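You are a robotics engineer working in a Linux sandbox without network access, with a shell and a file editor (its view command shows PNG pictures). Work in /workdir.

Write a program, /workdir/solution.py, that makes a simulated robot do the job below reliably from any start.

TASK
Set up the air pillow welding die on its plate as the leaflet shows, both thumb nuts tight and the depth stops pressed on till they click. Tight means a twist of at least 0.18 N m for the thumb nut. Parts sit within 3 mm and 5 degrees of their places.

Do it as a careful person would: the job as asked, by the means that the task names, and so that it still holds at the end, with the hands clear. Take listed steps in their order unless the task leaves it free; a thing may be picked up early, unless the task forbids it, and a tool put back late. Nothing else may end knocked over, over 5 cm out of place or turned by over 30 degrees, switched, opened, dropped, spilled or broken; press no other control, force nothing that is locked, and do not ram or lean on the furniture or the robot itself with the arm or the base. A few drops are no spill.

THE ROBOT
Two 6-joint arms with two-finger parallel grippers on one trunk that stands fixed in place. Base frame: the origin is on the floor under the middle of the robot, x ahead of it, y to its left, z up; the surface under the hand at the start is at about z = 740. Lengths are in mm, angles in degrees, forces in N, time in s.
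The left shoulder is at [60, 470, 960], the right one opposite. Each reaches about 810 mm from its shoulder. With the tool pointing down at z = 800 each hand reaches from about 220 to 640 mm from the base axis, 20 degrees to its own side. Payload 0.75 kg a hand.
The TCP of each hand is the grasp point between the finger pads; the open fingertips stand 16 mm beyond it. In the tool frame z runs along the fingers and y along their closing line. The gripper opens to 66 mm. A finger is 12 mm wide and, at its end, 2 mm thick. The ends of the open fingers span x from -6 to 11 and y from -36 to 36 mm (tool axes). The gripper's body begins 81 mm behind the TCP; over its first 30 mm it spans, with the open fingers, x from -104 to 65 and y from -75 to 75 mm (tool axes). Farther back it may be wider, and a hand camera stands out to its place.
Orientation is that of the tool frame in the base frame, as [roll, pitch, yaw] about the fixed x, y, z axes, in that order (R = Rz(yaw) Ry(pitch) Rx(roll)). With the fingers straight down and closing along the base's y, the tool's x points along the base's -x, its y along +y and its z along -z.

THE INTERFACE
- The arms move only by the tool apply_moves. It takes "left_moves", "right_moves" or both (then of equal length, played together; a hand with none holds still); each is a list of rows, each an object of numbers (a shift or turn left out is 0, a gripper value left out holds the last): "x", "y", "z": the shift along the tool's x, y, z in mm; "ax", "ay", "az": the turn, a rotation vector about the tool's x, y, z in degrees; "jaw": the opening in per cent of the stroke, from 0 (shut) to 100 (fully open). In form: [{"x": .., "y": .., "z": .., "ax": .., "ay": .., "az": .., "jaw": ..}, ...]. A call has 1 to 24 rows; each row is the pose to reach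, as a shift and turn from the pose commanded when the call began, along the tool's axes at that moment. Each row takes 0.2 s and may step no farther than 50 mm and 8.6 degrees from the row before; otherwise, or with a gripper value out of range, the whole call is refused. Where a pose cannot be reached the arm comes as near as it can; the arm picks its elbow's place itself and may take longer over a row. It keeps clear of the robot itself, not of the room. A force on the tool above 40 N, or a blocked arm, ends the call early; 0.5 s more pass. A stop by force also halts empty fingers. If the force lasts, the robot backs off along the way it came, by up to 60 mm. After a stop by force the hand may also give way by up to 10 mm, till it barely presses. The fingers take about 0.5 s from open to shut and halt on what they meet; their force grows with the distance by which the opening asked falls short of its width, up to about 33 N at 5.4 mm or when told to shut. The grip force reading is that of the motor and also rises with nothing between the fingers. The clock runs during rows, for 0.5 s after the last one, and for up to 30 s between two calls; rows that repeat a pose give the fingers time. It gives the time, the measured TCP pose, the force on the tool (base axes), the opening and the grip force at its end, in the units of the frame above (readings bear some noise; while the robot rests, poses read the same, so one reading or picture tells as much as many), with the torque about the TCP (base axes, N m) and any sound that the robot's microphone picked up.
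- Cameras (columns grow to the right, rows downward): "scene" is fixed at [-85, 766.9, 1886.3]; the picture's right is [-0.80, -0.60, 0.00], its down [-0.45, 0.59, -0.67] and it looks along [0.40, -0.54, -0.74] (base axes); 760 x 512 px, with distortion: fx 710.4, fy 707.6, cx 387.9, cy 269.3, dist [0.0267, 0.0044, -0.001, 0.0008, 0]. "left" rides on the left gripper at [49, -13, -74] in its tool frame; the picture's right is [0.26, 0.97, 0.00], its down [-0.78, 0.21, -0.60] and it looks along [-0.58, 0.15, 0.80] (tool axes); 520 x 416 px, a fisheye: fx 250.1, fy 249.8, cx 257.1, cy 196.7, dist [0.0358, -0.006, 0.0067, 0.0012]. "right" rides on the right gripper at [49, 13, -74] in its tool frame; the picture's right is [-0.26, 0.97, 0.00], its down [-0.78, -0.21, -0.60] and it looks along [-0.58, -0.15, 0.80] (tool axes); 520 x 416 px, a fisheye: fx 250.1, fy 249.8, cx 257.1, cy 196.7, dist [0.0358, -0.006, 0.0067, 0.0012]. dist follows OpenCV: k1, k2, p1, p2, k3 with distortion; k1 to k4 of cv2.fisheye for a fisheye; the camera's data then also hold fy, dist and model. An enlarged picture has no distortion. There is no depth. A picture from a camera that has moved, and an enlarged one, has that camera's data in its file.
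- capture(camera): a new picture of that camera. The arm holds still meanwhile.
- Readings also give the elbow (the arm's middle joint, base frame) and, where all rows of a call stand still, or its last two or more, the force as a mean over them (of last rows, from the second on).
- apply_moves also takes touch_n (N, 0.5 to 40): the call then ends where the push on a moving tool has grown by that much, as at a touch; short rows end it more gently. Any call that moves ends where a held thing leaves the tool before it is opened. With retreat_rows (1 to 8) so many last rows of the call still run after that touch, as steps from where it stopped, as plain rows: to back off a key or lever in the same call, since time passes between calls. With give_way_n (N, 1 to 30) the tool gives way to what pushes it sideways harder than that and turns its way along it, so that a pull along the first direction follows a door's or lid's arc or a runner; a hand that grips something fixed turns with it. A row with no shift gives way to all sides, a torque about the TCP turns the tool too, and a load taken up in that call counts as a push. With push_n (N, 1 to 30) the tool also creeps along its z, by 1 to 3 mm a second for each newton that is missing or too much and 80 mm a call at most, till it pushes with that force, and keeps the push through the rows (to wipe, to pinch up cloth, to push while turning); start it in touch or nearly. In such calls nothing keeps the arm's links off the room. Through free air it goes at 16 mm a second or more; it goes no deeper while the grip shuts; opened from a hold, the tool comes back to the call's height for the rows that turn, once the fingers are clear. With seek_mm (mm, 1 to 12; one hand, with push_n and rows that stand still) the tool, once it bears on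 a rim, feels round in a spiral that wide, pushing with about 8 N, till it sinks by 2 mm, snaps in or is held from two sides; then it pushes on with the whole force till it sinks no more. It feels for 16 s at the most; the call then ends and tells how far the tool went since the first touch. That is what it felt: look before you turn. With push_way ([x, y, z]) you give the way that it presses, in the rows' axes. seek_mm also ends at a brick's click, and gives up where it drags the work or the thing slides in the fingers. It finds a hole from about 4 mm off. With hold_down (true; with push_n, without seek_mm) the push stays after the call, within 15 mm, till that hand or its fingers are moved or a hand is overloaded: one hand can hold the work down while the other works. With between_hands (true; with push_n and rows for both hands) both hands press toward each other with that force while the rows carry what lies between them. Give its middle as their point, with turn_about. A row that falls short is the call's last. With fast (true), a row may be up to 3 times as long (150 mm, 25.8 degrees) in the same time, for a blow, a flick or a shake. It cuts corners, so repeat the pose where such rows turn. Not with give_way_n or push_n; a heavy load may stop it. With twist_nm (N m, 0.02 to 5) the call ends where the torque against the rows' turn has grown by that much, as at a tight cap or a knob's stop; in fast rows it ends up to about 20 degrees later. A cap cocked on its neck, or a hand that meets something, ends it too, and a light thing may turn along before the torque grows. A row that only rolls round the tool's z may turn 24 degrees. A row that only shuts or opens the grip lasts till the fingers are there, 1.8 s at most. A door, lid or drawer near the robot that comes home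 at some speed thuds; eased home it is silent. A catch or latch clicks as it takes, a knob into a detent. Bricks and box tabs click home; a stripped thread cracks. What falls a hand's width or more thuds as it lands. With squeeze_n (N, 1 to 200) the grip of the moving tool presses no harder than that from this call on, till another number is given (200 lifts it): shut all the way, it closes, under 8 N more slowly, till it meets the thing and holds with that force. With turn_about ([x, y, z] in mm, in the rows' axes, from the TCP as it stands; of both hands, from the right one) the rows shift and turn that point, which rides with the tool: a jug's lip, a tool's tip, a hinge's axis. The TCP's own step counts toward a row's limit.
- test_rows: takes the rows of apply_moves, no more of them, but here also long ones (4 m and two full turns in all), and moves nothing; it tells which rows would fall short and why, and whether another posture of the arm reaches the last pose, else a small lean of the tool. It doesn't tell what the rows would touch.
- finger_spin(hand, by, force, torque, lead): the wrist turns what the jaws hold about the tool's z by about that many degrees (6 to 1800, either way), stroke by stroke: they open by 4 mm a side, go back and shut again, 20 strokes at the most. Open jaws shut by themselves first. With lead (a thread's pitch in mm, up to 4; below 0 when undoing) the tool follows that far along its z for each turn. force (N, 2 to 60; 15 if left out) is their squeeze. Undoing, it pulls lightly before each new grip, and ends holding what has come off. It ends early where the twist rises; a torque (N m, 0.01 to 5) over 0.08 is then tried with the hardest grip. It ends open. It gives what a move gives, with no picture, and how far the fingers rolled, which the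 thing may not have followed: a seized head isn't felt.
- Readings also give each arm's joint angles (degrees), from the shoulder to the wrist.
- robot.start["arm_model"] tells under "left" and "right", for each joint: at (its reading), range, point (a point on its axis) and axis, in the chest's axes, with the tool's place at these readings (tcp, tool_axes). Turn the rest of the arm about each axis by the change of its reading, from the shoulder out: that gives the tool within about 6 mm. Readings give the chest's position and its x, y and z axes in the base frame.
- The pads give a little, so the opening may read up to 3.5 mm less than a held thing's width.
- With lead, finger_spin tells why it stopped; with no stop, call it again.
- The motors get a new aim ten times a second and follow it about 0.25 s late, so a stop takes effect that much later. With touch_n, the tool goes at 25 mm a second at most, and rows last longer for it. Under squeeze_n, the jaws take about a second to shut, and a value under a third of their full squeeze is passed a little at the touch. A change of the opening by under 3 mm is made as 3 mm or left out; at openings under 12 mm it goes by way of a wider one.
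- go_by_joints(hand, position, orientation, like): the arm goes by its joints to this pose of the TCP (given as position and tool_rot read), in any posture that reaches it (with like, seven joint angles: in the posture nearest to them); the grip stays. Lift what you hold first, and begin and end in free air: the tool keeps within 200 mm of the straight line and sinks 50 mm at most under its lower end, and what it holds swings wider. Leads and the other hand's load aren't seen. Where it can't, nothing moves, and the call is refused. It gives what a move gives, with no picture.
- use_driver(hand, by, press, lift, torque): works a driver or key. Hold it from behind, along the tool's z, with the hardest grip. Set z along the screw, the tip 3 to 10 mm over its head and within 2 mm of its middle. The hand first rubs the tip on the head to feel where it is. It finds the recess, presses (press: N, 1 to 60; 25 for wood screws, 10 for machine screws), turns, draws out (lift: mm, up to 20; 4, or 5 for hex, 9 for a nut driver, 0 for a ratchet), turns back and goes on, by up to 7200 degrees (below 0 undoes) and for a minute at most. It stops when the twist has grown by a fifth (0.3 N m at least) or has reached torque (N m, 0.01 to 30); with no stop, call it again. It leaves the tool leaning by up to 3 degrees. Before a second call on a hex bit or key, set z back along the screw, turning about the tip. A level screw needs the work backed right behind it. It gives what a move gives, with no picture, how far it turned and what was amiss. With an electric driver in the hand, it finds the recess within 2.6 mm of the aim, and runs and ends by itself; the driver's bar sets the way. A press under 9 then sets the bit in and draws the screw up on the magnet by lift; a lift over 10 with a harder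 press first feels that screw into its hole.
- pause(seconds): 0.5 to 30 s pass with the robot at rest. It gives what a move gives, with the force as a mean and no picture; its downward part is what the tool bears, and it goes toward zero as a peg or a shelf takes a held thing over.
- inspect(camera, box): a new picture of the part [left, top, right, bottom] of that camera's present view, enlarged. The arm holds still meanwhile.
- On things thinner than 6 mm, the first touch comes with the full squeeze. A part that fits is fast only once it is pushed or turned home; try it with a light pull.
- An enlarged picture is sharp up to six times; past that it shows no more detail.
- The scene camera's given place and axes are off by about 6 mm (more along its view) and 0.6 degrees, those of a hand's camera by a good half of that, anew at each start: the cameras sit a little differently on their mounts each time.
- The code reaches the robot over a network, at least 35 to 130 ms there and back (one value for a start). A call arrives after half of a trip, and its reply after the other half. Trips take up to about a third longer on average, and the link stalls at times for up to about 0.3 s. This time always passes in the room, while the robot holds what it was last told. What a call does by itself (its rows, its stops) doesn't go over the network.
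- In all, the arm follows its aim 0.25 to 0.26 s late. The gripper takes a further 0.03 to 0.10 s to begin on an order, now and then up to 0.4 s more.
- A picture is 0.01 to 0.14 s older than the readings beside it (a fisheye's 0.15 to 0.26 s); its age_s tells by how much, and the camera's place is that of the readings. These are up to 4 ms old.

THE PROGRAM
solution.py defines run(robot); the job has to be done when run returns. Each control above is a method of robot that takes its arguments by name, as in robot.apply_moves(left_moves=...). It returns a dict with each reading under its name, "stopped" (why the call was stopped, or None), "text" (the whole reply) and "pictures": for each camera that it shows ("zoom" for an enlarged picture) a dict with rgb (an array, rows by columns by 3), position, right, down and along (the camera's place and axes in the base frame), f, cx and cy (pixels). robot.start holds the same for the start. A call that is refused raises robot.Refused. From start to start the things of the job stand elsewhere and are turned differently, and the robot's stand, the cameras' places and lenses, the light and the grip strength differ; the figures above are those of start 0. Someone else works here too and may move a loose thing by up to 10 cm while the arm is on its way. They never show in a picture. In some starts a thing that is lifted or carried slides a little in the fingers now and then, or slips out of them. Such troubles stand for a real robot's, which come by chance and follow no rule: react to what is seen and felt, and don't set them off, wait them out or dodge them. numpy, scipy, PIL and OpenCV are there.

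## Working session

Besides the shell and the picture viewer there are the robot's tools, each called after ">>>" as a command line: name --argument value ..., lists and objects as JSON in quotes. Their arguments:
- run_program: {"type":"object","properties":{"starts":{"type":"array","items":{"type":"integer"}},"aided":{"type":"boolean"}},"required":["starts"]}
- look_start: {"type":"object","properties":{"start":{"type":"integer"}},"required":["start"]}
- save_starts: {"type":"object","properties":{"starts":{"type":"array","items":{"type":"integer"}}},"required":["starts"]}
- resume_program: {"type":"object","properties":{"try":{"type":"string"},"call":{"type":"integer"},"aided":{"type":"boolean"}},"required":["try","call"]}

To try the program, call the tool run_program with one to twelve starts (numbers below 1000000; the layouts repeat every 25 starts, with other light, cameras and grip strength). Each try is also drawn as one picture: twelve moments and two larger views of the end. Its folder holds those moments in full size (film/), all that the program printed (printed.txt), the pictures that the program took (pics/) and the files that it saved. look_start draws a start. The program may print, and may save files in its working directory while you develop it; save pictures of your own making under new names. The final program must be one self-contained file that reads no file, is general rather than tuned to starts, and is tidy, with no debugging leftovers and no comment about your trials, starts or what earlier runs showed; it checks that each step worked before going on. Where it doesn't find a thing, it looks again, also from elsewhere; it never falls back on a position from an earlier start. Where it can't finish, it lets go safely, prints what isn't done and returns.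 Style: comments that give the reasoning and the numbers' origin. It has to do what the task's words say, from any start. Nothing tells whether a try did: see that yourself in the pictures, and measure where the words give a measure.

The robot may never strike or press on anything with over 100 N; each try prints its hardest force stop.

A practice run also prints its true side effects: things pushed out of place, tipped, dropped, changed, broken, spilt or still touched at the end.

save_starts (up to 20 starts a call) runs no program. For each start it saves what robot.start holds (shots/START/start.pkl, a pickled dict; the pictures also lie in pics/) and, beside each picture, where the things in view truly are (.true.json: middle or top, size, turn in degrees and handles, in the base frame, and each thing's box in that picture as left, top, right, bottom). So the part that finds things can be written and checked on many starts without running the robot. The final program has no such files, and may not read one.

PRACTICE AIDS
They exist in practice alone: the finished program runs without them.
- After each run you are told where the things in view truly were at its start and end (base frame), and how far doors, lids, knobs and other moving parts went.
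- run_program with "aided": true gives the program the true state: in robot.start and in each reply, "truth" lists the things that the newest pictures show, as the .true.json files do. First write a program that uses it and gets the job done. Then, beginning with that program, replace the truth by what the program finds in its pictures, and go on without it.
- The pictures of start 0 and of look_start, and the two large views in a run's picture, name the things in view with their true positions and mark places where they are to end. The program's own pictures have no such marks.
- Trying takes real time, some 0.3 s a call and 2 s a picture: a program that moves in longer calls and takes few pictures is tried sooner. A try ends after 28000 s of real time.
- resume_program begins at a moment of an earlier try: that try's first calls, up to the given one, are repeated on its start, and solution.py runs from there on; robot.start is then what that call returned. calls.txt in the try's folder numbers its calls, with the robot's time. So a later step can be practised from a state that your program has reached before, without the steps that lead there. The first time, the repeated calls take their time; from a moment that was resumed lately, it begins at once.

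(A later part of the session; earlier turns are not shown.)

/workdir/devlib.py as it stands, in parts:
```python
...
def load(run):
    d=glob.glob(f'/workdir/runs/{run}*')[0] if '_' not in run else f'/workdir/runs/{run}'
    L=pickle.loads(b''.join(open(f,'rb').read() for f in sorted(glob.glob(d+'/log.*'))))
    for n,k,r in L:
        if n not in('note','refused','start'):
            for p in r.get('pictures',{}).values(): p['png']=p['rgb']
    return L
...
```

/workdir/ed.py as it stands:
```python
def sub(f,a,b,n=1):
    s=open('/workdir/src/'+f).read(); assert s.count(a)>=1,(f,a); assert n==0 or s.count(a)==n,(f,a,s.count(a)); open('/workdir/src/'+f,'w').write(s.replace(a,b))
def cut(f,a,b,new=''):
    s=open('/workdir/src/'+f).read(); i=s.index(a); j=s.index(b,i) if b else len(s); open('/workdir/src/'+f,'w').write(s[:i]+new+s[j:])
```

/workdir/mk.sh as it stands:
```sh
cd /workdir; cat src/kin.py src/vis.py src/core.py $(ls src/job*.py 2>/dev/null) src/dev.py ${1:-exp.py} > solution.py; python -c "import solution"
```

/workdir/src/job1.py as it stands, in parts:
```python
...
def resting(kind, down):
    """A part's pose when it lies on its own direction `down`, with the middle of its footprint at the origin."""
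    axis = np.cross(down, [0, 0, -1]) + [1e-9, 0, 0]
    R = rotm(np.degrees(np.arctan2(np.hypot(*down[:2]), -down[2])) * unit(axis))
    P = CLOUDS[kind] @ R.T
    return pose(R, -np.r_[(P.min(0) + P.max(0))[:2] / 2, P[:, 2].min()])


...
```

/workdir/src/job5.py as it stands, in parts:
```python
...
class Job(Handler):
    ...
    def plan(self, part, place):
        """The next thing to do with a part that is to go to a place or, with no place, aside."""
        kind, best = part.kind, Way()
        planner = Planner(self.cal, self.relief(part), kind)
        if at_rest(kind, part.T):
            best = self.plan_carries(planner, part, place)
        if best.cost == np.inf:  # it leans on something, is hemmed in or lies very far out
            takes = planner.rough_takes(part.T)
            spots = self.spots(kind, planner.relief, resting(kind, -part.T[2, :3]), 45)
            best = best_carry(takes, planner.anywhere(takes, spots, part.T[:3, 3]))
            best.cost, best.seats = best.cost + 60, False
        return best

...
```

>>> run_program --starts '[1,9]'

```text
start 1: the program ran to its end; ended at 1368 s after 1050 calls; force stops 0; side effects: none; picture: runs/038_start1/film.png
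truly, at the start (base frame, mm): die plate middle [555.0, 0.0, 759.0], turned -90.0 degrees; corner rule middle [383.0, 369.0, 757.0], turned -58.0 degrees; corner rule middle [537.0, 356.0, 757.0], turned 14.0 degrees; corner rule middle [446.0, -384.0, 757.0], turned -87.0 degrees; corner rule middle [543.0, -428.0, 757.0], turned 66.0 degrees; long rule middle [571.0, 236.0, 757.0], turned -3.0 degrees; short rule middle [424.0, -213.0, 757.0], turned 1.0 degrees; clamp bar middle [450.0, -274.0, 745.0], turned -69.0 degrees; long rule middle [503.0, 298.0, 757.0], turned -1.0 degrees; short rule middle [612.0, -227.0, 757.0], turned 6.0 degrees; clamp bar middle [525.0, -335.0, 745.0], turned -90.0 degrees; valve ring middle [557.0, 446.0, 753.0], turned -114.0 degrees; quilting button middle [474.0, 426.0, 753.0], turned -88.0 degrees; quilting button middle [695.0, 145.0, 753.0], turned -86.0 degrees; quilting button middle [618.0, -289.0, 753.0], turned -123.0 degrees; thumb nut middle [682.0, 340.0, 747.0], turned -123.0 degrees
truly, at the end (base frame, mm): die plate middle [555.0, 0.0, 759.0], turned -90.0 degrees; corner rule middle [346.0, -104.0, 757.0], turned 48.0 degrees; corner rule middle [537.0, 356.0, 757.0], turned 14.0 degrees; corner rule middle [446.0, -384.0, 757.0], turned -87.0 degrees; corner rule middle [543.0, -428.0, 757.0], turned 66.0 degrees; long rule middle [571.0, 236.0, 757.0], turned -3.0 degrees; short rule middle [363.0, -462.0, 757.0], turned 89.0 degrees; clamp bar middle [450.0, -274.0, 745.0], turned -69.0 degrees; long rule middle [349.0, 272.0, 757.0], turned 44.0 degrees; short rule middle [612.0, -227.0, 757.0], turned 6.0 degrees; clamp bar middle [525.0, -335.0, 745.0], turned -90.0 degrees; valve ring middle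 [557.0, 446.0, 753.0], turned -114.0 degrees; quilting button middle [474.0, 426.0, 753.0], turned -88.0 degrees; quilting button middle [695.0, 145.0, 753.0], turned -86.0 degrees; quilting button middle [618.0, -289.0, 753.0], turned -123.0 degrees; thumb nut middle [682.0, 340.0, 747.0], turned -123.0 degrees
short [.-1.-.2] the fingers have missed a short [.-1.-.2] UP
long [-.-1.-.2] UP
corner UP
bar no way
short [-.-1.-.2] UP
long [-.-1.-.2] UP
corner UP
bar no way
short [.-1.-.2] a short has slipped out of the fingers [.-1.-.2] a short has slipped out of the fingers [-.-1.-.2] UP
long [.-1.-.2] a long has slipped out of the fingers [.-1.-.2] UP
corner UP
bar no way

start 9: the program ran to its end; ended at 1023 s after 817 calls; force stops 0; side effects: none; picture: runs/038_start9/film.png
truly, at the start (base frame, mm): die plate middle [555.0, 0.0, 759.0], turned -90.0 degrees; corner rule middle [419.0, 366.0, 757.0], turned -110.0 degrees; corner rule middle [564.0, 333.0, 757.0], turned 1.0 degrees; corner rule middle [388.0, -270.0, 757.0], turned -112.0 degrees; corner rule middle [530.0, -443.0, 757.0], turned 112.0 degrees; long rule middle [473.0, 223.0, 757.0], turned -13.0 degrees; short rule middle [443.0, -210.0, 757.0], turned -6.0 degrees; clamp bar middle [506.0, -296.0, 745.0], turned -89.0 degrees; long rule middle [552.0, 280.0, 757.0], turned 0.0 degrees; short rule middle [666.0, -244.0, 757.0], turned 7.0 degrees; clamp bar middle [499.0, -370.0, 745.0], turned -107.0 degrees; valve ring middle [554.0, 438.0, 753.0], turned -88.0 degrees; quilting button middle [469.0, 324.0, 753.0], turned -84.0 degrees; quilting button middle [698.0, 217.0, 753.0], turned -123.0 degrees; quilting button middle [546.0, -222.0, 753.0], turned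 -90.0 degrees; thumb nut middle [629.0, 331.0, 747.0], turned -120.0 degrees
truly, at the end (base frame, mm): die plate middle [555.0, 0.0, 759.0], turned -90.0 degrees; corner rule middle [419.0, 366.0, 757.0], turned -110.0 degrees; corner rule middle [564.0, 333.0, 757.0], turned 1.0 degrees; corner rule middle [341.0, 221.0, 757.0], turned -42.0 degrees; corner rule middle [530.0, -443.0, 757.0], turned 112.0 degrees; long rule middle [342.0, 463.0, 757.0], turned -89.0 degrees; short rule middle [311.0, -152.0, 757.0], turned -45.0 degrees; clamp bar middle [506.0, -296.0, 745.0], turned -89.0 degrees; long rule middle [552.0, 280.0, 757.0], turned 0.0 degrees; short rule middle [666.0, -244.0, 757.0], turned 7.0 degrees; clamp bar middle [499.0, -370.0, 745.0], turned -107.0 degrees; valve ring middle [554.0, 438.0, 753.0], turned -88.0 degrees; quilting button middle [469.0, 324.0, 753.0], turned -84.0 degrees; quilting button middle [698.0, 217.0, 753.0], turned -123.0 degrees; quilting button middle [546.0, -222.0, 753.0], turned -90.0 degrees; thumb nut middle [629.0, 331.0, 747.0], turned -120.0 degrees
short [.-1.-.2] a short has slipped out of the fingers [-.-1.-.2] UP
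long [.-1.-.2] UP
corner UP
bar no way
short [.-1.-.2] UP
long [-.-1.-.2] UP
corner UP
bar no way
short [.-1.-.2] UP
long T a long has slipped out of the fingers
corner [-.1.-.1] UP
bar no way
```

```bash
cd /workdir && python - <<'EOF'
exec(open('devlib.py').read())
for run in ('038_start1','038_start9','037_start1','037_start8'):
    L=load(run)
    for i,(n,k,r) in enumerate(L):
        if n=='note' and k=='shut' and (r['width']<2.5 or 6.8<r['width']<9):
            g=[x[2] for x in L[:i] if x[0]=='note' and x[1]=='grasp'][-1]
            nx=[x[2] for x in L[i:i+30] if x[0] not in('note','refused')]
            st=[x['n']-r['call'] for x in nx[:6] if x.get('stopped') and 'left the' in x['stopped']]
            h='left' if nx[0]['left_width']<20 and np.linalg.norm(np.array(nx[0]['left_position'])[:2]-r['tip'][:2,3])<60 else 'right'
            prev=[x[2] for x in L[:i] if x[0] not in('note','refused')]
            print(run,r['call'],h[0],'w',r['width'],'miss',np.round(g['miss'],1),'Tz %.1f tipz %.1f -> %.1f'%(g['T'][2,3],g['tip'][2,3],r['tip'][2,3]),'heldz %.1f'%r['held'][2,3],'Fz',[x[h+'_wrist_force'][2] for x in prev[-5:]],'grip',prev[-1][h+'_finger_force'],'SLIP' if st else '',st)
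EOF
```

```text
038_start1 120 r w 0.0 miss [3.2 1.8] Tz 748.8 tipz 751.3 -> 748.6 heldz 2.8 Fz [9.2, 8.5, 11.3, 11.6, 2.5] grip 25.1  []
038_start1 210 r w 7.3 miss [0.5 1.7] Tz 749.8 tipz 752.2 -> 752.2 heldz 3.2 Fz [9.3, 10.9, 14.3, 14.2, 14.5] grip 31.8  []
038_start1 301 l w 7.4 miss [1.2 2.6] Tz 749.4 tipz 752.7 -> 752.3 heldz 3.9 Fz [7.5, 9.7, 12.2, 12.5, 11.8] grip 31.3  []
038_start1 426 r w 7.3 miss [1.3 2. ] Tz 749.3 tipz 752.0 -> 751.8 heldz 3.3 Fz [6.8, 7.3, 8.0, 9.5, 8.8] grip 31.9  []
038_start1 513 l w 7.4 miss [2. 2.] Tz 749.3 tipz 752.0 -> 752.2 heldz 3.7 Fz [5.8, 6.1, 8.1, 9.2, 8.6] grip 32.0  []
038_start1 639 r w 7.3 miss [0.7 2.8] Tz 748.7 tipz 752.2 -> 752.2 heldz 4.3 Fz [15.3, 17.4, 21.0, 20.3, 20.0] grip 32.2 SLIP [1]
038_start1 725 r w 7.3 miss [1.6 1.4] Tz 749.9 tipz 751.9 -> 752.3 heldz 3.0 Fz [12.2, 11.8, 15.2, 12.6, 14.0] grip 31.3 SLIP [1]
038_start1 811 r w 7.3 miss [0.8 1.5] Tz 749.8 tipz 752.0 -> 752.2 heldz 3.1 Fz [9.8, 12.2, 10.9, 10.3, 10.3] grip 31.7  []
038_start1 898 l w 7.4 miss [0.7 1.5] Tz 749.4 tipz 751.7 -> 751.9 heldz 3.0 Fz [11.3, 12.9, 12.0, 12.6, 14.6] grip 32.7 SLIP [1]
038_start1 984 l w 7.4 miss [2.2 2.7] Tz 748.5 tipz 751.9 -> 751.6 heldz 3.7 Fz [15.2, 15.0, 16.9, 18.2, 16.3] grip 32.5  []
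038_start9 120 r w 7.2 miss [2.2 4.2] Tz 748.7 tipz 753.7 -> 753.4 heldz 5.6 Fz [7.6, 7.9, 10.7, 9.4, 8.5] grip 29.9 SLIP [1]
038_start9 207 l w 7.2 miss [1.6 2.5] Tz 748.5 tipz 751.8 -> 751.4 heldz 3.7 Fz [5.2, 5.7, 8.0, 7.6, 5.9] grip 29.5  []
038_start9 293 l w 7.5 miss [0.4 2.3] Tz 748.6 tipz 751.7 -> 751.8 heldz 3.7 Fz [22.0, 22.3, 26.5, 28.8, 26.7] grip 29.8  []Traceback (most recent call last):
  File "<stdin>", line 9, in <module>
KeyError: 'left_width'
```

```bash
cd /workdir && python - <<'EOF'
import sys; sys.path.insert(0,'/workdir')
from ed import *
sub('job5.py','''            spots = self.spots(kind, planner.relief, resting(kind, -part.T[2, :3]), 45)
''','''            down = -part.T[2, :3] + [part.T[2, 2] < -0.9, 0, 0]  # one on its head is put down so that it falls on its side
            spots = self.spots(kind, planner.relief, resting(kind, down), 45)
''')
EOF
cat exp.py; sh mk.sh; cat t39.py
```

```text
def exp(robot): whole_job(robot)
exec(open('devlib.py').read())
for d in sorted(glob.glob('runs/'+sys.argv[1]+'*')):
    L=load(d.split('/')[1]); last=None; wait=0
    for n,k,r in L:
        if n not in('note','refused','start') and 'left_position' in r: last=r
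        if n=='note' and k=='plan': plan=r
        if n=='note' and k=='trouble':
            if r['text'].startswith(('no ','a pose')) or 'not to be found' in r['text'] or 'on its pin' in r['text']: continue
            print(d[5:],r['call'],r['text'],'| from',plan.get('T',np.eye(4))[:2,3].round(),plan['hand'],'tilt',plan.get('tilt'),'hand at',last[plan['hand']+'_position']); wait=1
        if wait and n=='note' and k=='close': print('     close',r['colour'],r['at'],r['found'][0],round(r['found'][1],2),None if r.get('T') is None else (r['T'][:3,3].round(),r['T'][:3,2].round(2)))
        if n=='note' and k=='plan': wait=0
```

>>> run_program --starts '[26,30,33,34,37,38,39,40,41,42,43,44]'

```text
start 26: the program ran to its end; ended at 1434 s after 1255 calls; force stops 0; side effects: none; picture: runs/039_start26/film.png
truly, at the start (base frame, mm): die plate middle [555.0, 0.0, 759.0], turned -90.0 degrees; corner rule middle [383.0, 369.0, 757.0], turned -58.0 degrees; corner rule middle [537.0, 356.0, 757.0], turned 14.0 degrees; corner rule middle [446.0, -384.0, 757.0], turned -87.0 degrees; corner rule middle [543.0, -428.0, 757.0], turned 66.0 degrees; long rule middle [572.0, 236.0, 757.0], turned -3.0 degrees; short rule middle [424.0, -213.0, 757.0], turned 1.0 degrees; clamp bar middle [450.0, -274.0, 745.0], turned -69.0 degrees; long rule middle [504.0, 297.0, 757.0], turned -1.0 degrees; short rule middle [611.0, -227.0, 757.0], turned 6.0 degrees; clamp bar middle [525.0, -335.0, 745.0], turned -90.0 degrees; valve ring middle [557.0, 446.0, 753.0], turned -114.0 degrees; quilting button middle [474.0, 426.0, 753.0], turned -88.0 degrees; quilting button middle [695.0, 145.0, 753.0], turned -86.0 degrees; quilting button middle [618.0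, -289.0, 753.0], turned -123.0 degrees; thumb nut middle [682.0, 340.0, 747.0], turned -123.0 degrees
truly, at the end (base frame, mm): die plate middle [361.0, -1.0, 759.0], turned -90.0 degrees; corner rule middle [427.0, 121.0, 767.0], turned 0.0 degrees; corner rule middle [295.0, 120.0, 767.0], turned 90.0 degrees; corner rule middle [295.0, -122.0, 767.0], turned -180.0 degrees; corner rule middle [428.0, -122.0, 767.0], turned -90.0 degrees; long rule middle [286.0, -2.0, 767.0], turned -90.0 degrees; short rule middle [362.0, 130.0, 767.0], turned -180.0 degrees; clamp bar middle [361.0, 54.0, 763.0], turned 90.0 degrees; long rule middle [436.0, -1.0, 767.0], turned 90.0 degrees; short rule middle [362.0, -131.0, 767.0], turned 0.0 degrees; clamp bar middle [361.0, -56.0, 763.0], turned -90.0 degrees; valve ring middle [335.0, 99.0, 771.0], turned 112.0 degrees; quilting button middle [361.0, 0.0, 771.0], turned 127.0 degrees; quilting button middle [319.0, -1.0, 771.0], turned 130.0 degrees; quilting button middle [404.0, 0.0, 771.0], turned -87.0 degrees; thumb nut middle [361.0, 54.0, 775.0], turned 34.0 degrees
Trouble: a short has slipped out of the fingers.
The die is set up.

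start 30: the program ran to its end; ended at 1592 s after 1415 calls; force stops 0; side effects: none; picture: runs/039_start30/film.png
truly, at the start (base frame, mm): die plate middle [555.0, 0.0, 759.0], turned -90.0 degrees; corner rule middle [384.0, 330.0, 757.0], turned -66.0 degrees; corner rule middle [549.0, 350.0, 757.0], turned 15.0 degrees; corner rule middle [478.0, -406.0, 757.0], turned -116.0 degrees; corner rule middle [579.0, -409.0, 757.0], turned 106.0 degrees; long rule middle [520.0, 232.0, 757.0], turned -7.0 degrees; short rule middle [391.0, -184.0, 757.0], turned 16.0 degrees; clamp bar middle [465.0, -288.0, 745.0], turned -90.0 degrees; long rule middle [548.0, 295.0, 757.0], turned 2.0 degrees; short rule middle [562.0, -225.0, 757.0], turned 10.0 degrees; clamp bar middle [510.0, -355.0, 745.0], turned -93.0 degrees; valve ring middle [568.0, 432.0, 753.0], turned -80.0 degrees; quilting button middle [491.0, 424.0, 753.0], turned -117.0 degrees; quilting button middle [707.0, 153.0, 753.0], turned -94.0 degrees; quilting button middle [641.0, -225.0, 753.0], turned -71.0 degrees; thumb nut middle [738.0, 325.0, 747.0], turned -111.0 degrees
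truly, at the end (base frame, mm): die plate middle [357.0, 0.0, 759.0], turned -90.0 degrees; corner rule middle [290.0, 121.0, 767.0], turned 90.0 degrees; corner rule middle [422.0, 121.0, 767.0], turned 0.0 degrees; corner rule middle [424.0, -121.0, 767.0], turned -90.0 degrees; corner rule middle [291.0, -122.0, 767.0], turned -180.0 degrees; long rule middle [281.0, 0.0, 767.0], turned -90.0 degrees; short rule middle [356.0, 130.0, 767.0], turned -180.0 degrees; clamp bar middle [465.0, -288.0, 745.0], turned -90.0 degrees; long rule middle [431.0, 1.0, 767.0], turned 90.0 degrees; short rule middle [356.0, -130.0, 767.0], turned 0.0 degrees; clamp bar middle [356.0, 55.0, 763.0], turned -90.0 degrees; valve ring middle [330.0, 99.0, 771.0], turned -127.0 degrees; quilting button middle [356.0, 0.0, 771.0], turned -129.0 degrees; quilting button middle [314.0, 0.0, 771.0], turned 0.0 degrees; quilting button middle [398.0, 0.0, 771.0], turned -111.0 degrees; thumb nut middle [738.0, 325.0, 747.0], turned -111.0 degrees
Trouble: a ring is not where it was.
Trouble: no bar can be got at.
Trouble: no bar can be got at.
Trouble: no bar can be got at.
Trouble: no bar can be got at.
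Trouble: no bar can be got at.
Trouble: no bar can be got at.
Trouble: no bar can be got at.
Trouble: no bar can be got at.
Trouble: no bar can be got at.
Trouble: no bar can be got at.
Giving up: 10 tries have failed.
Not done: bar, nut, nut, stop, stop

start 33: the program ran to its end; ended at 1858 s after 1566 calls; force stops 0; side effects: none; picture: runs/039_start33/film.png
truly, at the start (base frame, mm): die plate middle [555.0, 0.0, 759.0], turned -90.0 degrees; corner rule middle [422.0, 365.0, 757.0], turned -111.0 degrees; corner rule middle [510.0, 342.0, 757.0], turned 2.0 degrees; corner rule middle [416.0, -407.0, 757.0], turned -119.0 degrees; corner rule middle [593.0, -441.0, 757.0], turned 59.0 degrees; long rule middle [555.0, 225.0, 757.0], turned 6.0 degrees; short rule middle [402.0, -224.0, 757.0], turned -22.0 degrees; clamp bar middle [491.0, -297.0, 745.0], turned -89.0 degrees; long rule middle [488.0, 284.0, 757.0], turned -1.0 degrees; short rule middle [665.0, -216.0, 757.0], turned 26.0 degrees; clamp bar middle [531.0, -364.0, 745.0], turned -92.0 degrees; valve ring middle [580.0, 389.0, 753.0], turned -82.0 degrees; quilting button middle [546.0, 433.0, 753.0], turned -71.0 degrees; quilting button middle [726.0, 225.0, 753.0], turned -109.0 degrees; quilting button middle [629.0, -315.0, 753.0], turned -85.0 degrees; thumb nut middle [729.0, 300.0, 747.0], turned -108.0 degrees
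truly, at the end (base frame, mm): die plate middle [357.0, 0.0, 759.0], turned -91.0 degrees; corner rule middle [292.0, 122.0, 767.0], turned 89.0 degrees; corner rule middle [424.0, 120.0, 767.0], turned -1.0 degrees; corner rule middle [422.0, -122.0, 767.0], turned -91.0 degrees; corner rule middle [289.0, -121.0, 767.0], turned 179.0 degrees; long rule middle [281.0, 2.0, 767.0], turned 90.0 degrees; short rule middle [358.0, 130.0, 767.0], turned 180.0 degrees; clamp bar middle [357.0, 55.0, 763.0], turned -91.0 degrees; long rule middle [431.0, 1.0, 767.0], turned -90.0 degrees; short rule middle [356.0, -130.0, 767.0], turned 0.0 degrees; clamp bar middle [356.0, -56.0, 763.0], turned 90.0 degrees; valve ring middle [332.0, 99.0, 771.0], turned -173.0 degrees; quilting button middle [357.0, 0.0, 771.0], turned -119.0 degrees; quilting button middle [314.0, 0.0, 771.0], turned 95.0 degrees; quilting button middle [399.0, -1.0, 771.0], turned -78.0 degrees; thumb nut middle [356.0, -55.0, 775.0], turned -104.0 degrees
Trouble: a long does not go in.
Trouble: a long does not sit in its place.
Trouble: a long has slipped out of the fingers.
The die is set up.

start 34: the program ran to its end; ended at 1649 s after 1370 calls; force stops 0; side effects: none; picture: runs/039_start34/film.png
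truly, at the start (base frame, mm): die plate middle [555.0, 0.0, 759.0], turned -90.0 degrees; corner rule middle [420.0, 366.0, 757.0], turned -110.0 degrees; corner rule middle [564.0, 333.0, 757.0], turned 1.0 degrees; corner rule middle [388.0, -270.0, 757.0], turned -112.0 degrees; corner rule middle [530.0, -443.0, 757.0], turned 112.0 degrees; long rule middle [473.0, 223.0, 757.0], turned -13.0 degrees; short rule middle [443.0, -210.0, 757.0], turned -6.0 degrees; clamp bar middle [506.0, -296.0, 745.0], turned -89.0 degrees; long rule middle [552.0, 280.0, 757.0], turned 0.0 degrees; short rule middle [666.0, -244.0, 757.0], turned 7.0 degrees; clamp bar middle [499.0, -370.0, 745.0], turned -107.0 degrees; valve ring middle [554.0, 438.0, 753.0], turned -88.0 degrees; quilting button middle [469.0, 323.0, 753.0], turned -84.0 degrees; quilting button middle [698.0, 217.0, 753.0], turned -123.0 degrees; quilting button middle [546.0, -222.0, 753.0], turned -90.0 degrees; thumb nut middle [629.0, 331.0, 747.0], turned -120.0 degrees
truly, at the end (base frame, mm): die plate middle [364.0, 4.0, 759.0], turned -89.0 degrees; corner rule middle [295.0, 124.0, 767.0], turned 91.0 degrees; corner rule middle [428.0, 126.0, 767.0], turned 1.0 degrees; corner rule middle [433.0, -116.0, 767.0], turned -89.0 degrees; corner rule middle [300.0, -119.0, 767.0], turned -179.0 degrees; long rule middle [439.0, 5.0, 767.0], turned 91.0 degrees; short rule middle [361.0, 134.0, 767.0], turned -179.0 degrees; clamp bar middle [363.0, 59.0, 763.0], turned 91.0 degrees; long rule middle [289.0, 4.0, 767.0], turned -89.0 degrees; short rule middle [366.0, -127.0, 767.0], turned 1.0 degrees; clamp bar middle [365.0, -51.0, 763.0], turned -89.0 degrees; valve ring middle [336.0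, 102.0, 771.0], turned -51.0 degrees; quilting button middle [406.0, 5.0, 771.0], turned 128.0 degrees; quilting button middle [322.0, 3.0, 771.0], turned 91.0 degrees; quilting button middle [364.0, 4.0, 771.0], turned 9.0 degrees; thumb nut middle [365.0, -51.0, 775.0], turned -152.0 degrees
Trouble: a nut is not where it was.
Trouble: a nut does not sit in its place.
The die is set up.

start 37: the program ran to its end; ended at 2136 s after 1800 calls; force stops 0; side effects: none; picture: runs/039_start37/film.png
truly, at the start (base frame, mm): die plate middle [555.0, 0.0, 759.0], turned -90.0 degrees; corner rule middle [584.0, 226.0, 757.0], turned -77.0 degrees; corner rule middle [537.0, 344.0, 757.0], turned -36.0 degrees; corner rule middle [390.0, -413.0, 757.0], turned -75.0 degrees; corner rule middle [584.0, -435.0, 757.0], turned 106.0 degrees; long rule middle [445.0, 249.0, 757.0], turned 1.0 degrees; short rule middle [471.0, -225.0, 757.0], turned 24.0 degrees; clamp bar middle [526.0, -295.0, 745.0], turned -91.0 degrees; long rule middle [561.0, 295.0, 757.0], turned 0.0 degrees; short rule middle [687.0, -215.0, 757.0], turned 10.0 degrees; clamp bar middle [536.0, -353.0, 745.0], turned -83.0 degrees; valve ring middle [578.0, 431.0, 753.0], turned -110.0 degrees; quilting button middle [398.0, 437.0, 753.0], turned -125.0 degrees; quilting button middle [656.0, 207.0, 753.0], turned -75.0 degrees; quilting button middle [646.0, -288.0, 753.0], turned -106.0 degrees; thumb nut middle [701.0, 327.0, 747.0], turned -115.0 degrees
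truly, at the end (base frame, mm): die plate middle [353.0, -1.0, 759.0], turned -90.0 degrees; corner rule middle [286.0, 120.0, 767.0], turned 90.0 degrees; corner rule middle [418.0, 120.0, 767.0], turned 0.0 degrees; corner rule middle [287.0, -123.0, 767.0], turned -180.0 degrees; corner rule middle [419.0, -122.0, 767.0], turned -90.0 degrees; long rule middle [427.0, 0.0, 767.0], turned 90.0 degrees; short rule middle [350.0, 129.0, 767.0], turned -180.0 degrees; clamp bar middle [352.0, -56.0, 763.0], turned -90.0 degrees; long rule middle [277.0, 0.0, 767.0], turned 90.0 degrees; short rule middle [353.0, -131.0, 767.0], turned -180.0 degrees; clamp bar middle [352.0, 54.0, 763.0], turned 91.0 degrees; valve ring middle [326.0, 98.0, 771.0], turned 131.0 degrees; quilting button middle [352.0, -1.0, 771.0], turned 52.0 degrees; quilting button middle [311.0, -1.0, 771.0], turned 138.0 degrees; quilting button middle [394.0, -1.0, 771.0], turned -150.0 degrees; thumb nut middle [352.0, 54.0, 775.0], turned 58.0 degrees
Trouble: a corner has slipped out of the fingers.
Trouble: a long has slipped out of the fingers.
Trouble: a long does not go in.
Trouble: a long does not go in.
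Trouble: a short has slipped out of the fingers.
Trouble: a nut is not where it was.
The die is set up.

start 38: the program ran to its end; ended at 1551 s after 1301 calls; force stops 0; side effects: none; picture: runs/039_start38/film.png
truly, at the start (base frame, mm): die plate middle [555.0, 0.0, 759.0], turned -90.0 degrees; corner rule middle [396.0, 361.0, 757.0], turned -86.0 degrees; corner rule middle [553.0, 345.0, 757.0], turned 4.0 degrees; corner rule middle [400.0, -280.0, 757.0], turned -93.0 degrees; corner rule middle [504.0, -416.0, 757.0], turned 58.0 degrees; long rule middle [541.0, 204.0, 757.0], turned 1.0 degrees; short rule middle [380.0, -205.0, 757.0], turned -28.0 degrees; clamp bar middle [520.0, -281.0, 745.0], turned -89.0 degrees; long rule middle [519.0, 297.0, 757.0], turned -2.0 degrees; short rule middle [548.0, -224.0, 757.0], turned -11.0 degrees; clamp bar middle [488.0, -361.0, 745.0], turned -93.0 degrees; valve ring middle [630.0, 431.0, 753.0], turned -75.0 degrees; quilting button middle [413.0, 412.0, 753.0], turned -61.0 degrees; quilting button middle [676.0, 242.0, 753.0], turned -90.0 degrees; quilting button middle [735.0, -200.0, 753.0], turned -105.0 degrees; thumb nut middle [661.0, 301.0, 747.0], turned -51.0 degrees
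truly, at the end (base frame, mm): die plate middle [364.0, 2.0, 759.0], turned -89.0 degrees; corner rule middle [295.0, 123.0, 767.0], turned 91.0 degrees; corner rule middle [428.0, 125.0, 767.0], turned 1.0 degrees; corner rule middle [299.0, -120.0, 767.0], turned -179.0 degrees; corner rule middle [432.0, -118.0, 767.0], turned -89.0 degrees; long rule middle [288.0, 3.0, 767.0], turned -89.0 degrees; short rule middle [360.0, 133.0, 767.0], turned -179.0 degrees; clamp bar middle [363.0, 58.0, 763.0], turned 91.0 degrees; long rule middle [438.0, 4.0, 767.0], turned 91.0 degrees; short rule middle [364.0, -128.0, 767.0], turned -179.0 degrees; clamp bar middle [364.0, -53.0, 763.0], turned -89.0 degrees; valve ring middle [336.0, 101.0, 771.0], turned 142.0 degrees; quilting button middle [363.0, 3.0, 771.0], turned 107.0 degrees; quilting button middle [406.0, 3.0, 771.0], turned -47.0 degrees; quilting button middle [322.0, 2.0, 771.0], turned 63.0 degrees; thumb nut middle [363.0, 57.0, 775.0], turned 137.0 degrees
Trouble: a short has slipped out of the fingers.
Trouble: a ring has slipped out of the fingers.
The die is set up.

start 39: the program ran to its end; ended at 1390 s after 1170 calls; force stops 0; side effects: none; picture: runs/039_start39/film.png
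truly, at the start (base frame, mm): die plate middle [555.0, 0.0, 759.0], turned -90.0 degrees; corner rule middle [409.0, 373.0, 757.0], turned -63.0 degrees; corner rule middle [496.0, 347.0, 757.0], turned 17.0 degrees; corner rule middle [395.0, -375.0, 757.0], turned -118.0 degrees; corner rule middle [475.0, -399.0, 757.0], turned 122.0 degrees; long rule middle [535.0, 220.0, 757.0], turned 6.0 degrees; short rule middle [514.0, -238.0, 757.0], turned -9.0 degrees; clamp bar middle [534.0, -293.0, 745.0], turned -89.0 degrees; long rule middle [500.0, 302.0, 757.0], turned 0.0 degrees; short rule middle [680.0, -216.0, 757.0], turned -14.0 degrees; clamp bar middle [561.0, -337.0, 745.0], turned -89.0 degrees; valve ring middle [625.0, 438.0, 753.0], turned -60.0 degrees; quilting button middle [546.0, 434.0, 753.0], turned -91.0 degrees; quilting button middle [710.0, 213.0, 753.0], turned -110.0 degrees; quilting button middle [755.0, -283.0, 753.0], turned -107.0 degrees; thumb nut middle [646.0, 325.0, 747.0], turned -72.0 degrees
truly, at the end (base frame, mm): die plate middle [354.0, -3.0, 759.0], turned -90.0 degrees; corner rule middle [286.0, 118.0, 767.0], turned 90.0 degrees; corner rule middle [419.0, 119.0, 767.0], turned 0.0 degrees; corner rule middle [288.0, -124.0, 767.0], turned -180.0 degrees; corner rule middle [421.0, -123.0, 767.0], turned -89.0 degrees; long rule middle [278.0, -3.0, 767.0], turned -90.0 degrees; short rule middle [351.0, 128.0, 767.0], turned 1.0 degrees; clamp bar middle [354.0, -58.0, 763.0], turned -90.0 degrees; long rule middle [429.0, -1.0, 767.0], turned 90.0 degrees; short rule middle [354.0, -133.0, 767.0], turned -179.0 degrees; clamp bar middle [353.0, 52.0, 763.0], turned -90.0 degrees; valve ring middle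 [327.0, 97.0, 771.0], turned 2.0 degrees; quilting button middle [354.0, -2.0, 771.0], turned -98.0 degrees; quilting button middle [395.0, -2.0, 771.0], turned -77.0 degrees; quilting button middle [311.0, -3.0, 771.0], turned -114.0 degrees; thumb nut middle [354.0, -58.0, 775.0], turned -161.0 degrees
Trouble: a ring is not where it was.
The die is set up.

start 40: the program ran to its end; ended at 1261 s after 1074 calls; force stops 0; side effects: none; picture: runs/039_start40/film.png
truly, at the start (base frame, mm): die plate middle [555.0, 0.0, 759.0], turned -90.0 degrees; corner rule middle [438.0, 357.0, 757.0], turned -119.0 degrees; corner rule middle [517.0, 362.0, 757.0], turned -24.0 degrees; corner rule middle [370.0, -275.0, 757.0], turned -101.0 degrees; corner rule middle [508.0, -410.0, 757.0], turned 128.0 degrees; long rule middle [503.0, 218.0, 757.0], turned 6.0 degrees; short rule middle [493.0, -236.0, 757.0], turned -9.0 degrees; clamp bar middle [506.0, -288.0, 745.0], turned -96.0 degrees; long rule middle [522.0, 280.0, 757.0], turned -6.0 degrees; short rule middle [620.0, -232.0, 757.0], turned 17.0 degrees; clamp bar middle [502.0, -344.0, 745.0], turned -84.0 degrees; valve ring middle [574.0, 450.0, 753.0], turned -83.0 degrees; quilting button middle [578.0, 373.0, 753.0], turned -92.0 degrees; quilting button middle [664.0, 296.0, 753.0], turned -127.0 degrees; quilting button middle [615.0, -316.0, 753.0], turned -105.0 degrees; thumb nut middle [682.0, 340.0, 747.0], turned -102.0 degrees
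truly, at the end (base frame, mm): die plate middle [363.0, 3.0, 759.0], turned -89.0 degrees; corner rule middle [295.0, 123.0, 767.0], turned 91.0 degrees; corner rule middle [428.0, 125.0, 767.0], turned 1.0 degrees; corner rule middle [431.0, -118.0, 767.0], turned -89.0 degrees; corner rule middle [298.0, -119.0, 767.0], turned -179.0 degrees; long rule middle [288.0, 3.0, 767.0], turned -89.0 degrees; short rule middle [360.0, 133.0, 767.0], turned 1.0 degrees; clamp bar middle [364.0, -52.0, 763.0], turned -89.0 degrees; long rule middle [438.0, 5.0, 767.0], turned 91.0 degrees; short rule middle [364.0, -128.0, 767.0], turned 1.0 degrees; clamp bar middle [362.0, 58.0, 763.0], turned 91.0 degrees; valve ring middle [335.0, 102.0, 771.0], turned -6.0 degrees; quilting button middle [363.0, 2.0, 771.0], turned 92.0 degrees; quilting button middle [321.0, 2.0, 771.0], turned 62.0 degrees; quilting button middle [405.0, 3.0, 771.0], turned -67.0 degrees; thumb nut middle [362.0, 58.0, 775.0], turned 60.0 degrees
The die is set up.

start 41: the program ran to its end; ended at 1413 s after 1131 calls; force stops 0; side effects: none; picture: runs/039_start41/film.png
truly, at the start (base frame, mm): die plate middle [555.0, 0.0, 759.0], turned -90.0 degrees; corner rule middle [454.0, 358.0, 757.0], turned -82.0 degrees; corner rule middle [515.0, 362.0, 757.0], turned -18.0 degrees; corner rule middle [393.0, -415.0, 757.0], turned -73.0 degrees; corner rule middle [508.0, -410.0, 757.0], turned 61.0 degrees; long rule middle [463.0, 228.0, 757.0], turned -13.0 degrees; short rule middle [370.0, -159.0, 757.0], turned -37.0 degrees; clamp bar middle [529.0, -296.0, 745.0], turned -92.0 degrees; long rule middle [545.0, 297.0, 757.0], turned 6.0 degrees; short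 rule middle [528.0, -230.0, 757.0], turned -21.0 degrees; clamp bar middle [422.0, -352.0, 745.0], turned -94.0 degrees; valve ring middle [606.0, 422.0, 753.0], turned -111.0 degrees; quilting button middle [490.0, 443.0, 753.0], turned -57.0 degrees; quilting button middle [667.0, 248.0, 753.0], turned -73.0 degrees; quilting button middle [642.0, -223.0, 753.0], turned -59.0 degrees; thumb nut middle [707.0, 250.0, 747.0], turned -89.0 degrees
truly, at the end (base frame, mm): die plate middle [358.0, 0.0, 759.0], turned -90.0 degrees; corner rule middle [424.0, 122.0, 767.0], turned 0.0 degrees; corner rule middle [291.0, 122.0, 767.0], turned 90.0 degrees; corner rule middle [292.0, -121.0, 767.0], turned -180.0 degrees; corner rule middle [425.0, -121.0, 767.0], turned -90.0 degrees; long rule middle [433.0, 1.0, 767.0], turned 90.0 degrees; short rule middle [357.0, -130.0, 767.0], turned 0.0 degrees; clamp bar middle [357.0, 55.0, 763.0], turned 90.0 degrees; long rule middle [283.0, 1.0, 767.0], turned -90.0 degrees; short rule middle [358.0, 131.0, 767.0], turned 0.0 degrees; clamp bar middle [358.0, -55.0, 763.0], turned -90.0 degrees; valve ring middle [332.0, 99.0, 771.0], turned 71.0 degrees; quilting button middle [358.0, 1.0, 771.0], turned -127.0 degrees; quilting button middle [316.0, 0.0, 771.0], turned 127.0 degrees; quilting button middle [400.0, 0.0, 771.0], turned -96.0 degrees; thumb nut middle [358.0, 55.0, 775.0], turned 100.0 degrees
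The die is set up.

start 42: the program ran to its end; ended at 1799 s after 1459 calls; force stops 0; side effects: none; picture: runs/039_start42/film.png
truly, at the start (base frame, mm): die plate middle [555.0, 0.0, 759.0], turned -90.0 degrees; corner rule middle [362.0, 255.0, 757.0], turned -65.0 degrees; corner rule middle [480.0, 338.0, 757.0], turned -4.0 degrees; corner rule middle [429.0, -390.0, 757.0], turned -112.0 degrees; corner rule middle [496.0, -433.0, 757.0], turned 116.0 degrees; long rule middle [540.0, 238.0, 757.0], turned 4.0 degrees; short rule middle [484.0, -218.0, 757.0], turned 3.0 degrees; clamp bar middle [459.0, -277.0, 745.0], turned -87.0 degrees; long rule middle [540.0, 292.0, 757.0], turned -2.0 degrees; short rule middle [611.0, -234.0, 757.0], turned 14.0 degrees; clamp bar middle [493.0, -324.0, 745.0], turned -90.0 degrees; valve ring middle [422.0, 361.0, 753.0], turned -59.0 degrees; quilting button middle [509.0, 463.0, 753.0], turned -116.0 degrees; quilting button middle [673.0, 214.0, 753.0], turned -70.0 degrees; quilting button middle [686.0, -191.0, 753.0], turned -84.0 degrees; thumb nut middle [736.0, 302.0, 747.0], turned -105.0 degrees
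truly, at the end (base frame, mm): die plate middle [361.0, 2.0, 759.0], turned -89.0 degrees; corner rule middle [293.0, 123.0, 767.0], turned 91.0 degrees; corner rule middle [426.0, 124.0, 767.0], turned 1.0 degrees; corner rule middle [428.0, -118.0, 767.0], turned -89.0 degrees; corner rule middle [296.0, -120.0, 767.0], turned -179.0 degrees; long rule middle [286.0, 3.0, 767.0], turned -89.0 degrees; short rule middle [361.0, -128.0, 767.0], turned 1.0 degrees; clamp bar middle [360.0, 57.0, 763.0], turned -89.0 degrees; long rule middle [436.0, 4.0, 767.0], turned 91.0 degrees; short rule middle [359.0, 133.0, 767.0], turned 0.0 degrees; clamp bar middle [362.0, -52.0, 763.0], turned 91.0 degrees; valve ring middle [334.0, 101.0, 771.0], turned -76.0 degrees; quilting button middle [361.0, 3.0, 771.0], turned -173.0 degrees; quilting button middle [403.0, 3.0, 771.0], turned -25.0 degrees; quilting button middle [319.0, 2.0, 771.0], turned 60.0 degrees; thumb nut middle [362.0, -53.0, 775.0], turned 132.0 degrees
Trouble: a corner is not where it was.
Trouble: a short has slipped out of the fingers.
Trouble: a bar has slipped out of the fingers.
The die is set up.

start 43: the program ran to its end; ended at 1259 s after 1071 calls; force stops 0; side effects: none; picture: runs/039_start43/film.png
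truly, at the start (base frame, mm): die plate middle [555.0, 0.0, 759.0], turned -90.0 degrees; corner rule middle [383.0, 362.0, 757.0], turned -117.0 degrees; corner rule middle [545.0, 358.0, 757.0], turned 8.0 degrees; corner rule middle [408.0, -390.0, 757.0], turned -76.0 degrees; corner rule middle [553.0, -417.0, 757.0], turned 108.0 degrees; long rule middle [478.0, 217.0, 757.0], turned 10.0 degrees; short rule middle [455.0, -224.0, 757.0], turned 1.0 degrees; clamp bar middle [507.0, -270.0, 745.0], turned -83.0 degrees; long rule middle [533.0, 282.0, 757.0], turned 0.0 degrees; short rule middle [673.0, -226.0, 757.0], turned 9.0 degrees; clamp bar middle [519.0, -360.0, 745.0], turned -87.0 degrees; valve ring middle [646.0, 455.0, 753.0], turned -126.0 degrees; quilting button middle [447.0, 379.0, 753.0], turned -87.0 degrees; quilting button middle [687.0, 134.0, 753.0], turned -77.0 degrees; quilting button middle [552.0, -199.0, 753.0], turned -92.0 degrees; thumb nut middle [703.0, 261.0, 747.0], turned -76.0 degrees
truly, at the end (base frame, mm): die plate middle [355.0, -4.0, 759.0], turned -90.0 degrees; corner rule middle [288.0, 117.0, 767.0], turned 90.0 degrees; corner rule middle [421.0, 117.0, 767.0], turned 0.0 degrees; corner rule middle [421.0, -125.0, 767.0], turned -90.0 degrees; corner rule middle [288.0, -125.0, 767.0], turned -180.0 degrees; long rule middle [279.0, -4.0, 767.0], turned 90.0 degrees; short rule middle [354.0, 126.0, 767.0], turned 0.0 degrees; clamp bar middle [354.0, -59.0, 763.0], turned -90.0 degrees; long rule middle [430.0, -3.0, 767.0], turned 90.0 degrees; short rule middle [354.0, -134.0, 767.0], turned 0.0 degrees; clamp bar middle [354.0, 51.0, 763.0], turned -90.0 degrees; valve ring middle [328.0,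 95.0, 771.0], turned -42.0 degrees; quilting button middle [354.0, -4.0, 771.0], turned -107.0 degrees; quilting button middle [313.0, -3.0, 771.0], turned 146.0 degrees; quilting button middle [396.0, -4.0, 771.0], turned -138.0 degrees; thumb nut middle [355.0, -59.0, 775.0], turned 162.0 degrees
The die is set up.

start 44: the program ran to its end; ended at 1446 s after 1236 calls; force stops 0; side effects: none; picture: runs/039_start44/film.png
truly, at the start (base frame, mm): die plate middle [555.0, 0.0, 759.0], turned -90.0 degrees; corner rule middle [406.0, 359.0, 757.0], turned -101.0 degrees; corner rule middle [491.0, 364.0, 757.0], turned 13.0 degrees; corner rule middle [453.0, -435.0, 757.0], turned -88.0 degrees; corner rule middle [513.0, -401.0, 757.0], turned 114.0 degrees; long rule middle [437.0, 227.0, 757.0], turned -15.0 degrees; short rule middle [389.0, -215.0, 757.0], turned -6.0 degrees; clamp bar middle [510.0, -258.0, 745.0], turned -88.0 degrees; long rule middle [488.0, 294.0, 757.0], turned -5.0 degrees; short rule middle [666.0, -234.0, 757.0], turned -20.0 degrees; clamp bar middle [495.0, -312.0, 745.0], turned -96.0 degrees; valve ring middle [472.0, 456.0, 753.0], turned -95.0 degrees; quilting button middle [347.0, 404.0, 753.0], turned -99.0 degrees; quilting button middle [686.0, 160.0, 753.0], turned -88.0 degrees; quilting button middle [674.0, -336.0, 753.0], turned -72.0 degrees; thumb nut middle [599.0, 237.0, 747.0], turned -96.0 degrees
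truly, at the end (base frame, mm): die plate middle [364.0, 0.0, 759.0], turned -89.0 degrees; corner rule middle [430.0, 122.0, 767.0], turned 1.0 degrees; corner rule middle [297.0, 121.0, 767.0], turned 91.0 degrees; corner rule middle [432.0, -120.0, 767.0], turned -89.0 degrees; corner rule middle [299.0, -121.0, 767.0], turned -179.0 degrees; long rule middle [289.0, 1.0, 767.0], turned -90.0 degrees; short rule middle [363.0, 131.0, 767.0], turned -179.0 degrees; clamp bar middle [363.0, 55.0, 763.0], turned -90.0 degrees; long rule middle [439.0, 2.0, 767.0], turned 90.0 degrees; short rule middle [365.0, -130.0, 767.0], turned -180.0 degrees; clamp bar middle [365.0, -55.0, 763.0], turned -89.0 degrees; valve ring middle [337.0, 99.0, 771.0], turned -138.0 degrees; quilting button middle [364.0, 1.0, 771.0], turned -128.0 degrees; quilting button middle [322.0, 0.0, 771.0], turned 126.0 degrees; quilting button middle [406.0, 1.0, 771.0], turned -107.0 degrees; thumb nut middle [364.0, 55.0, 775.0], turned -4.0 degrees
Trouble: the fingers have missed a corner.
Trouble: a bar has slipped out of the fingers.
The die is set up.
```

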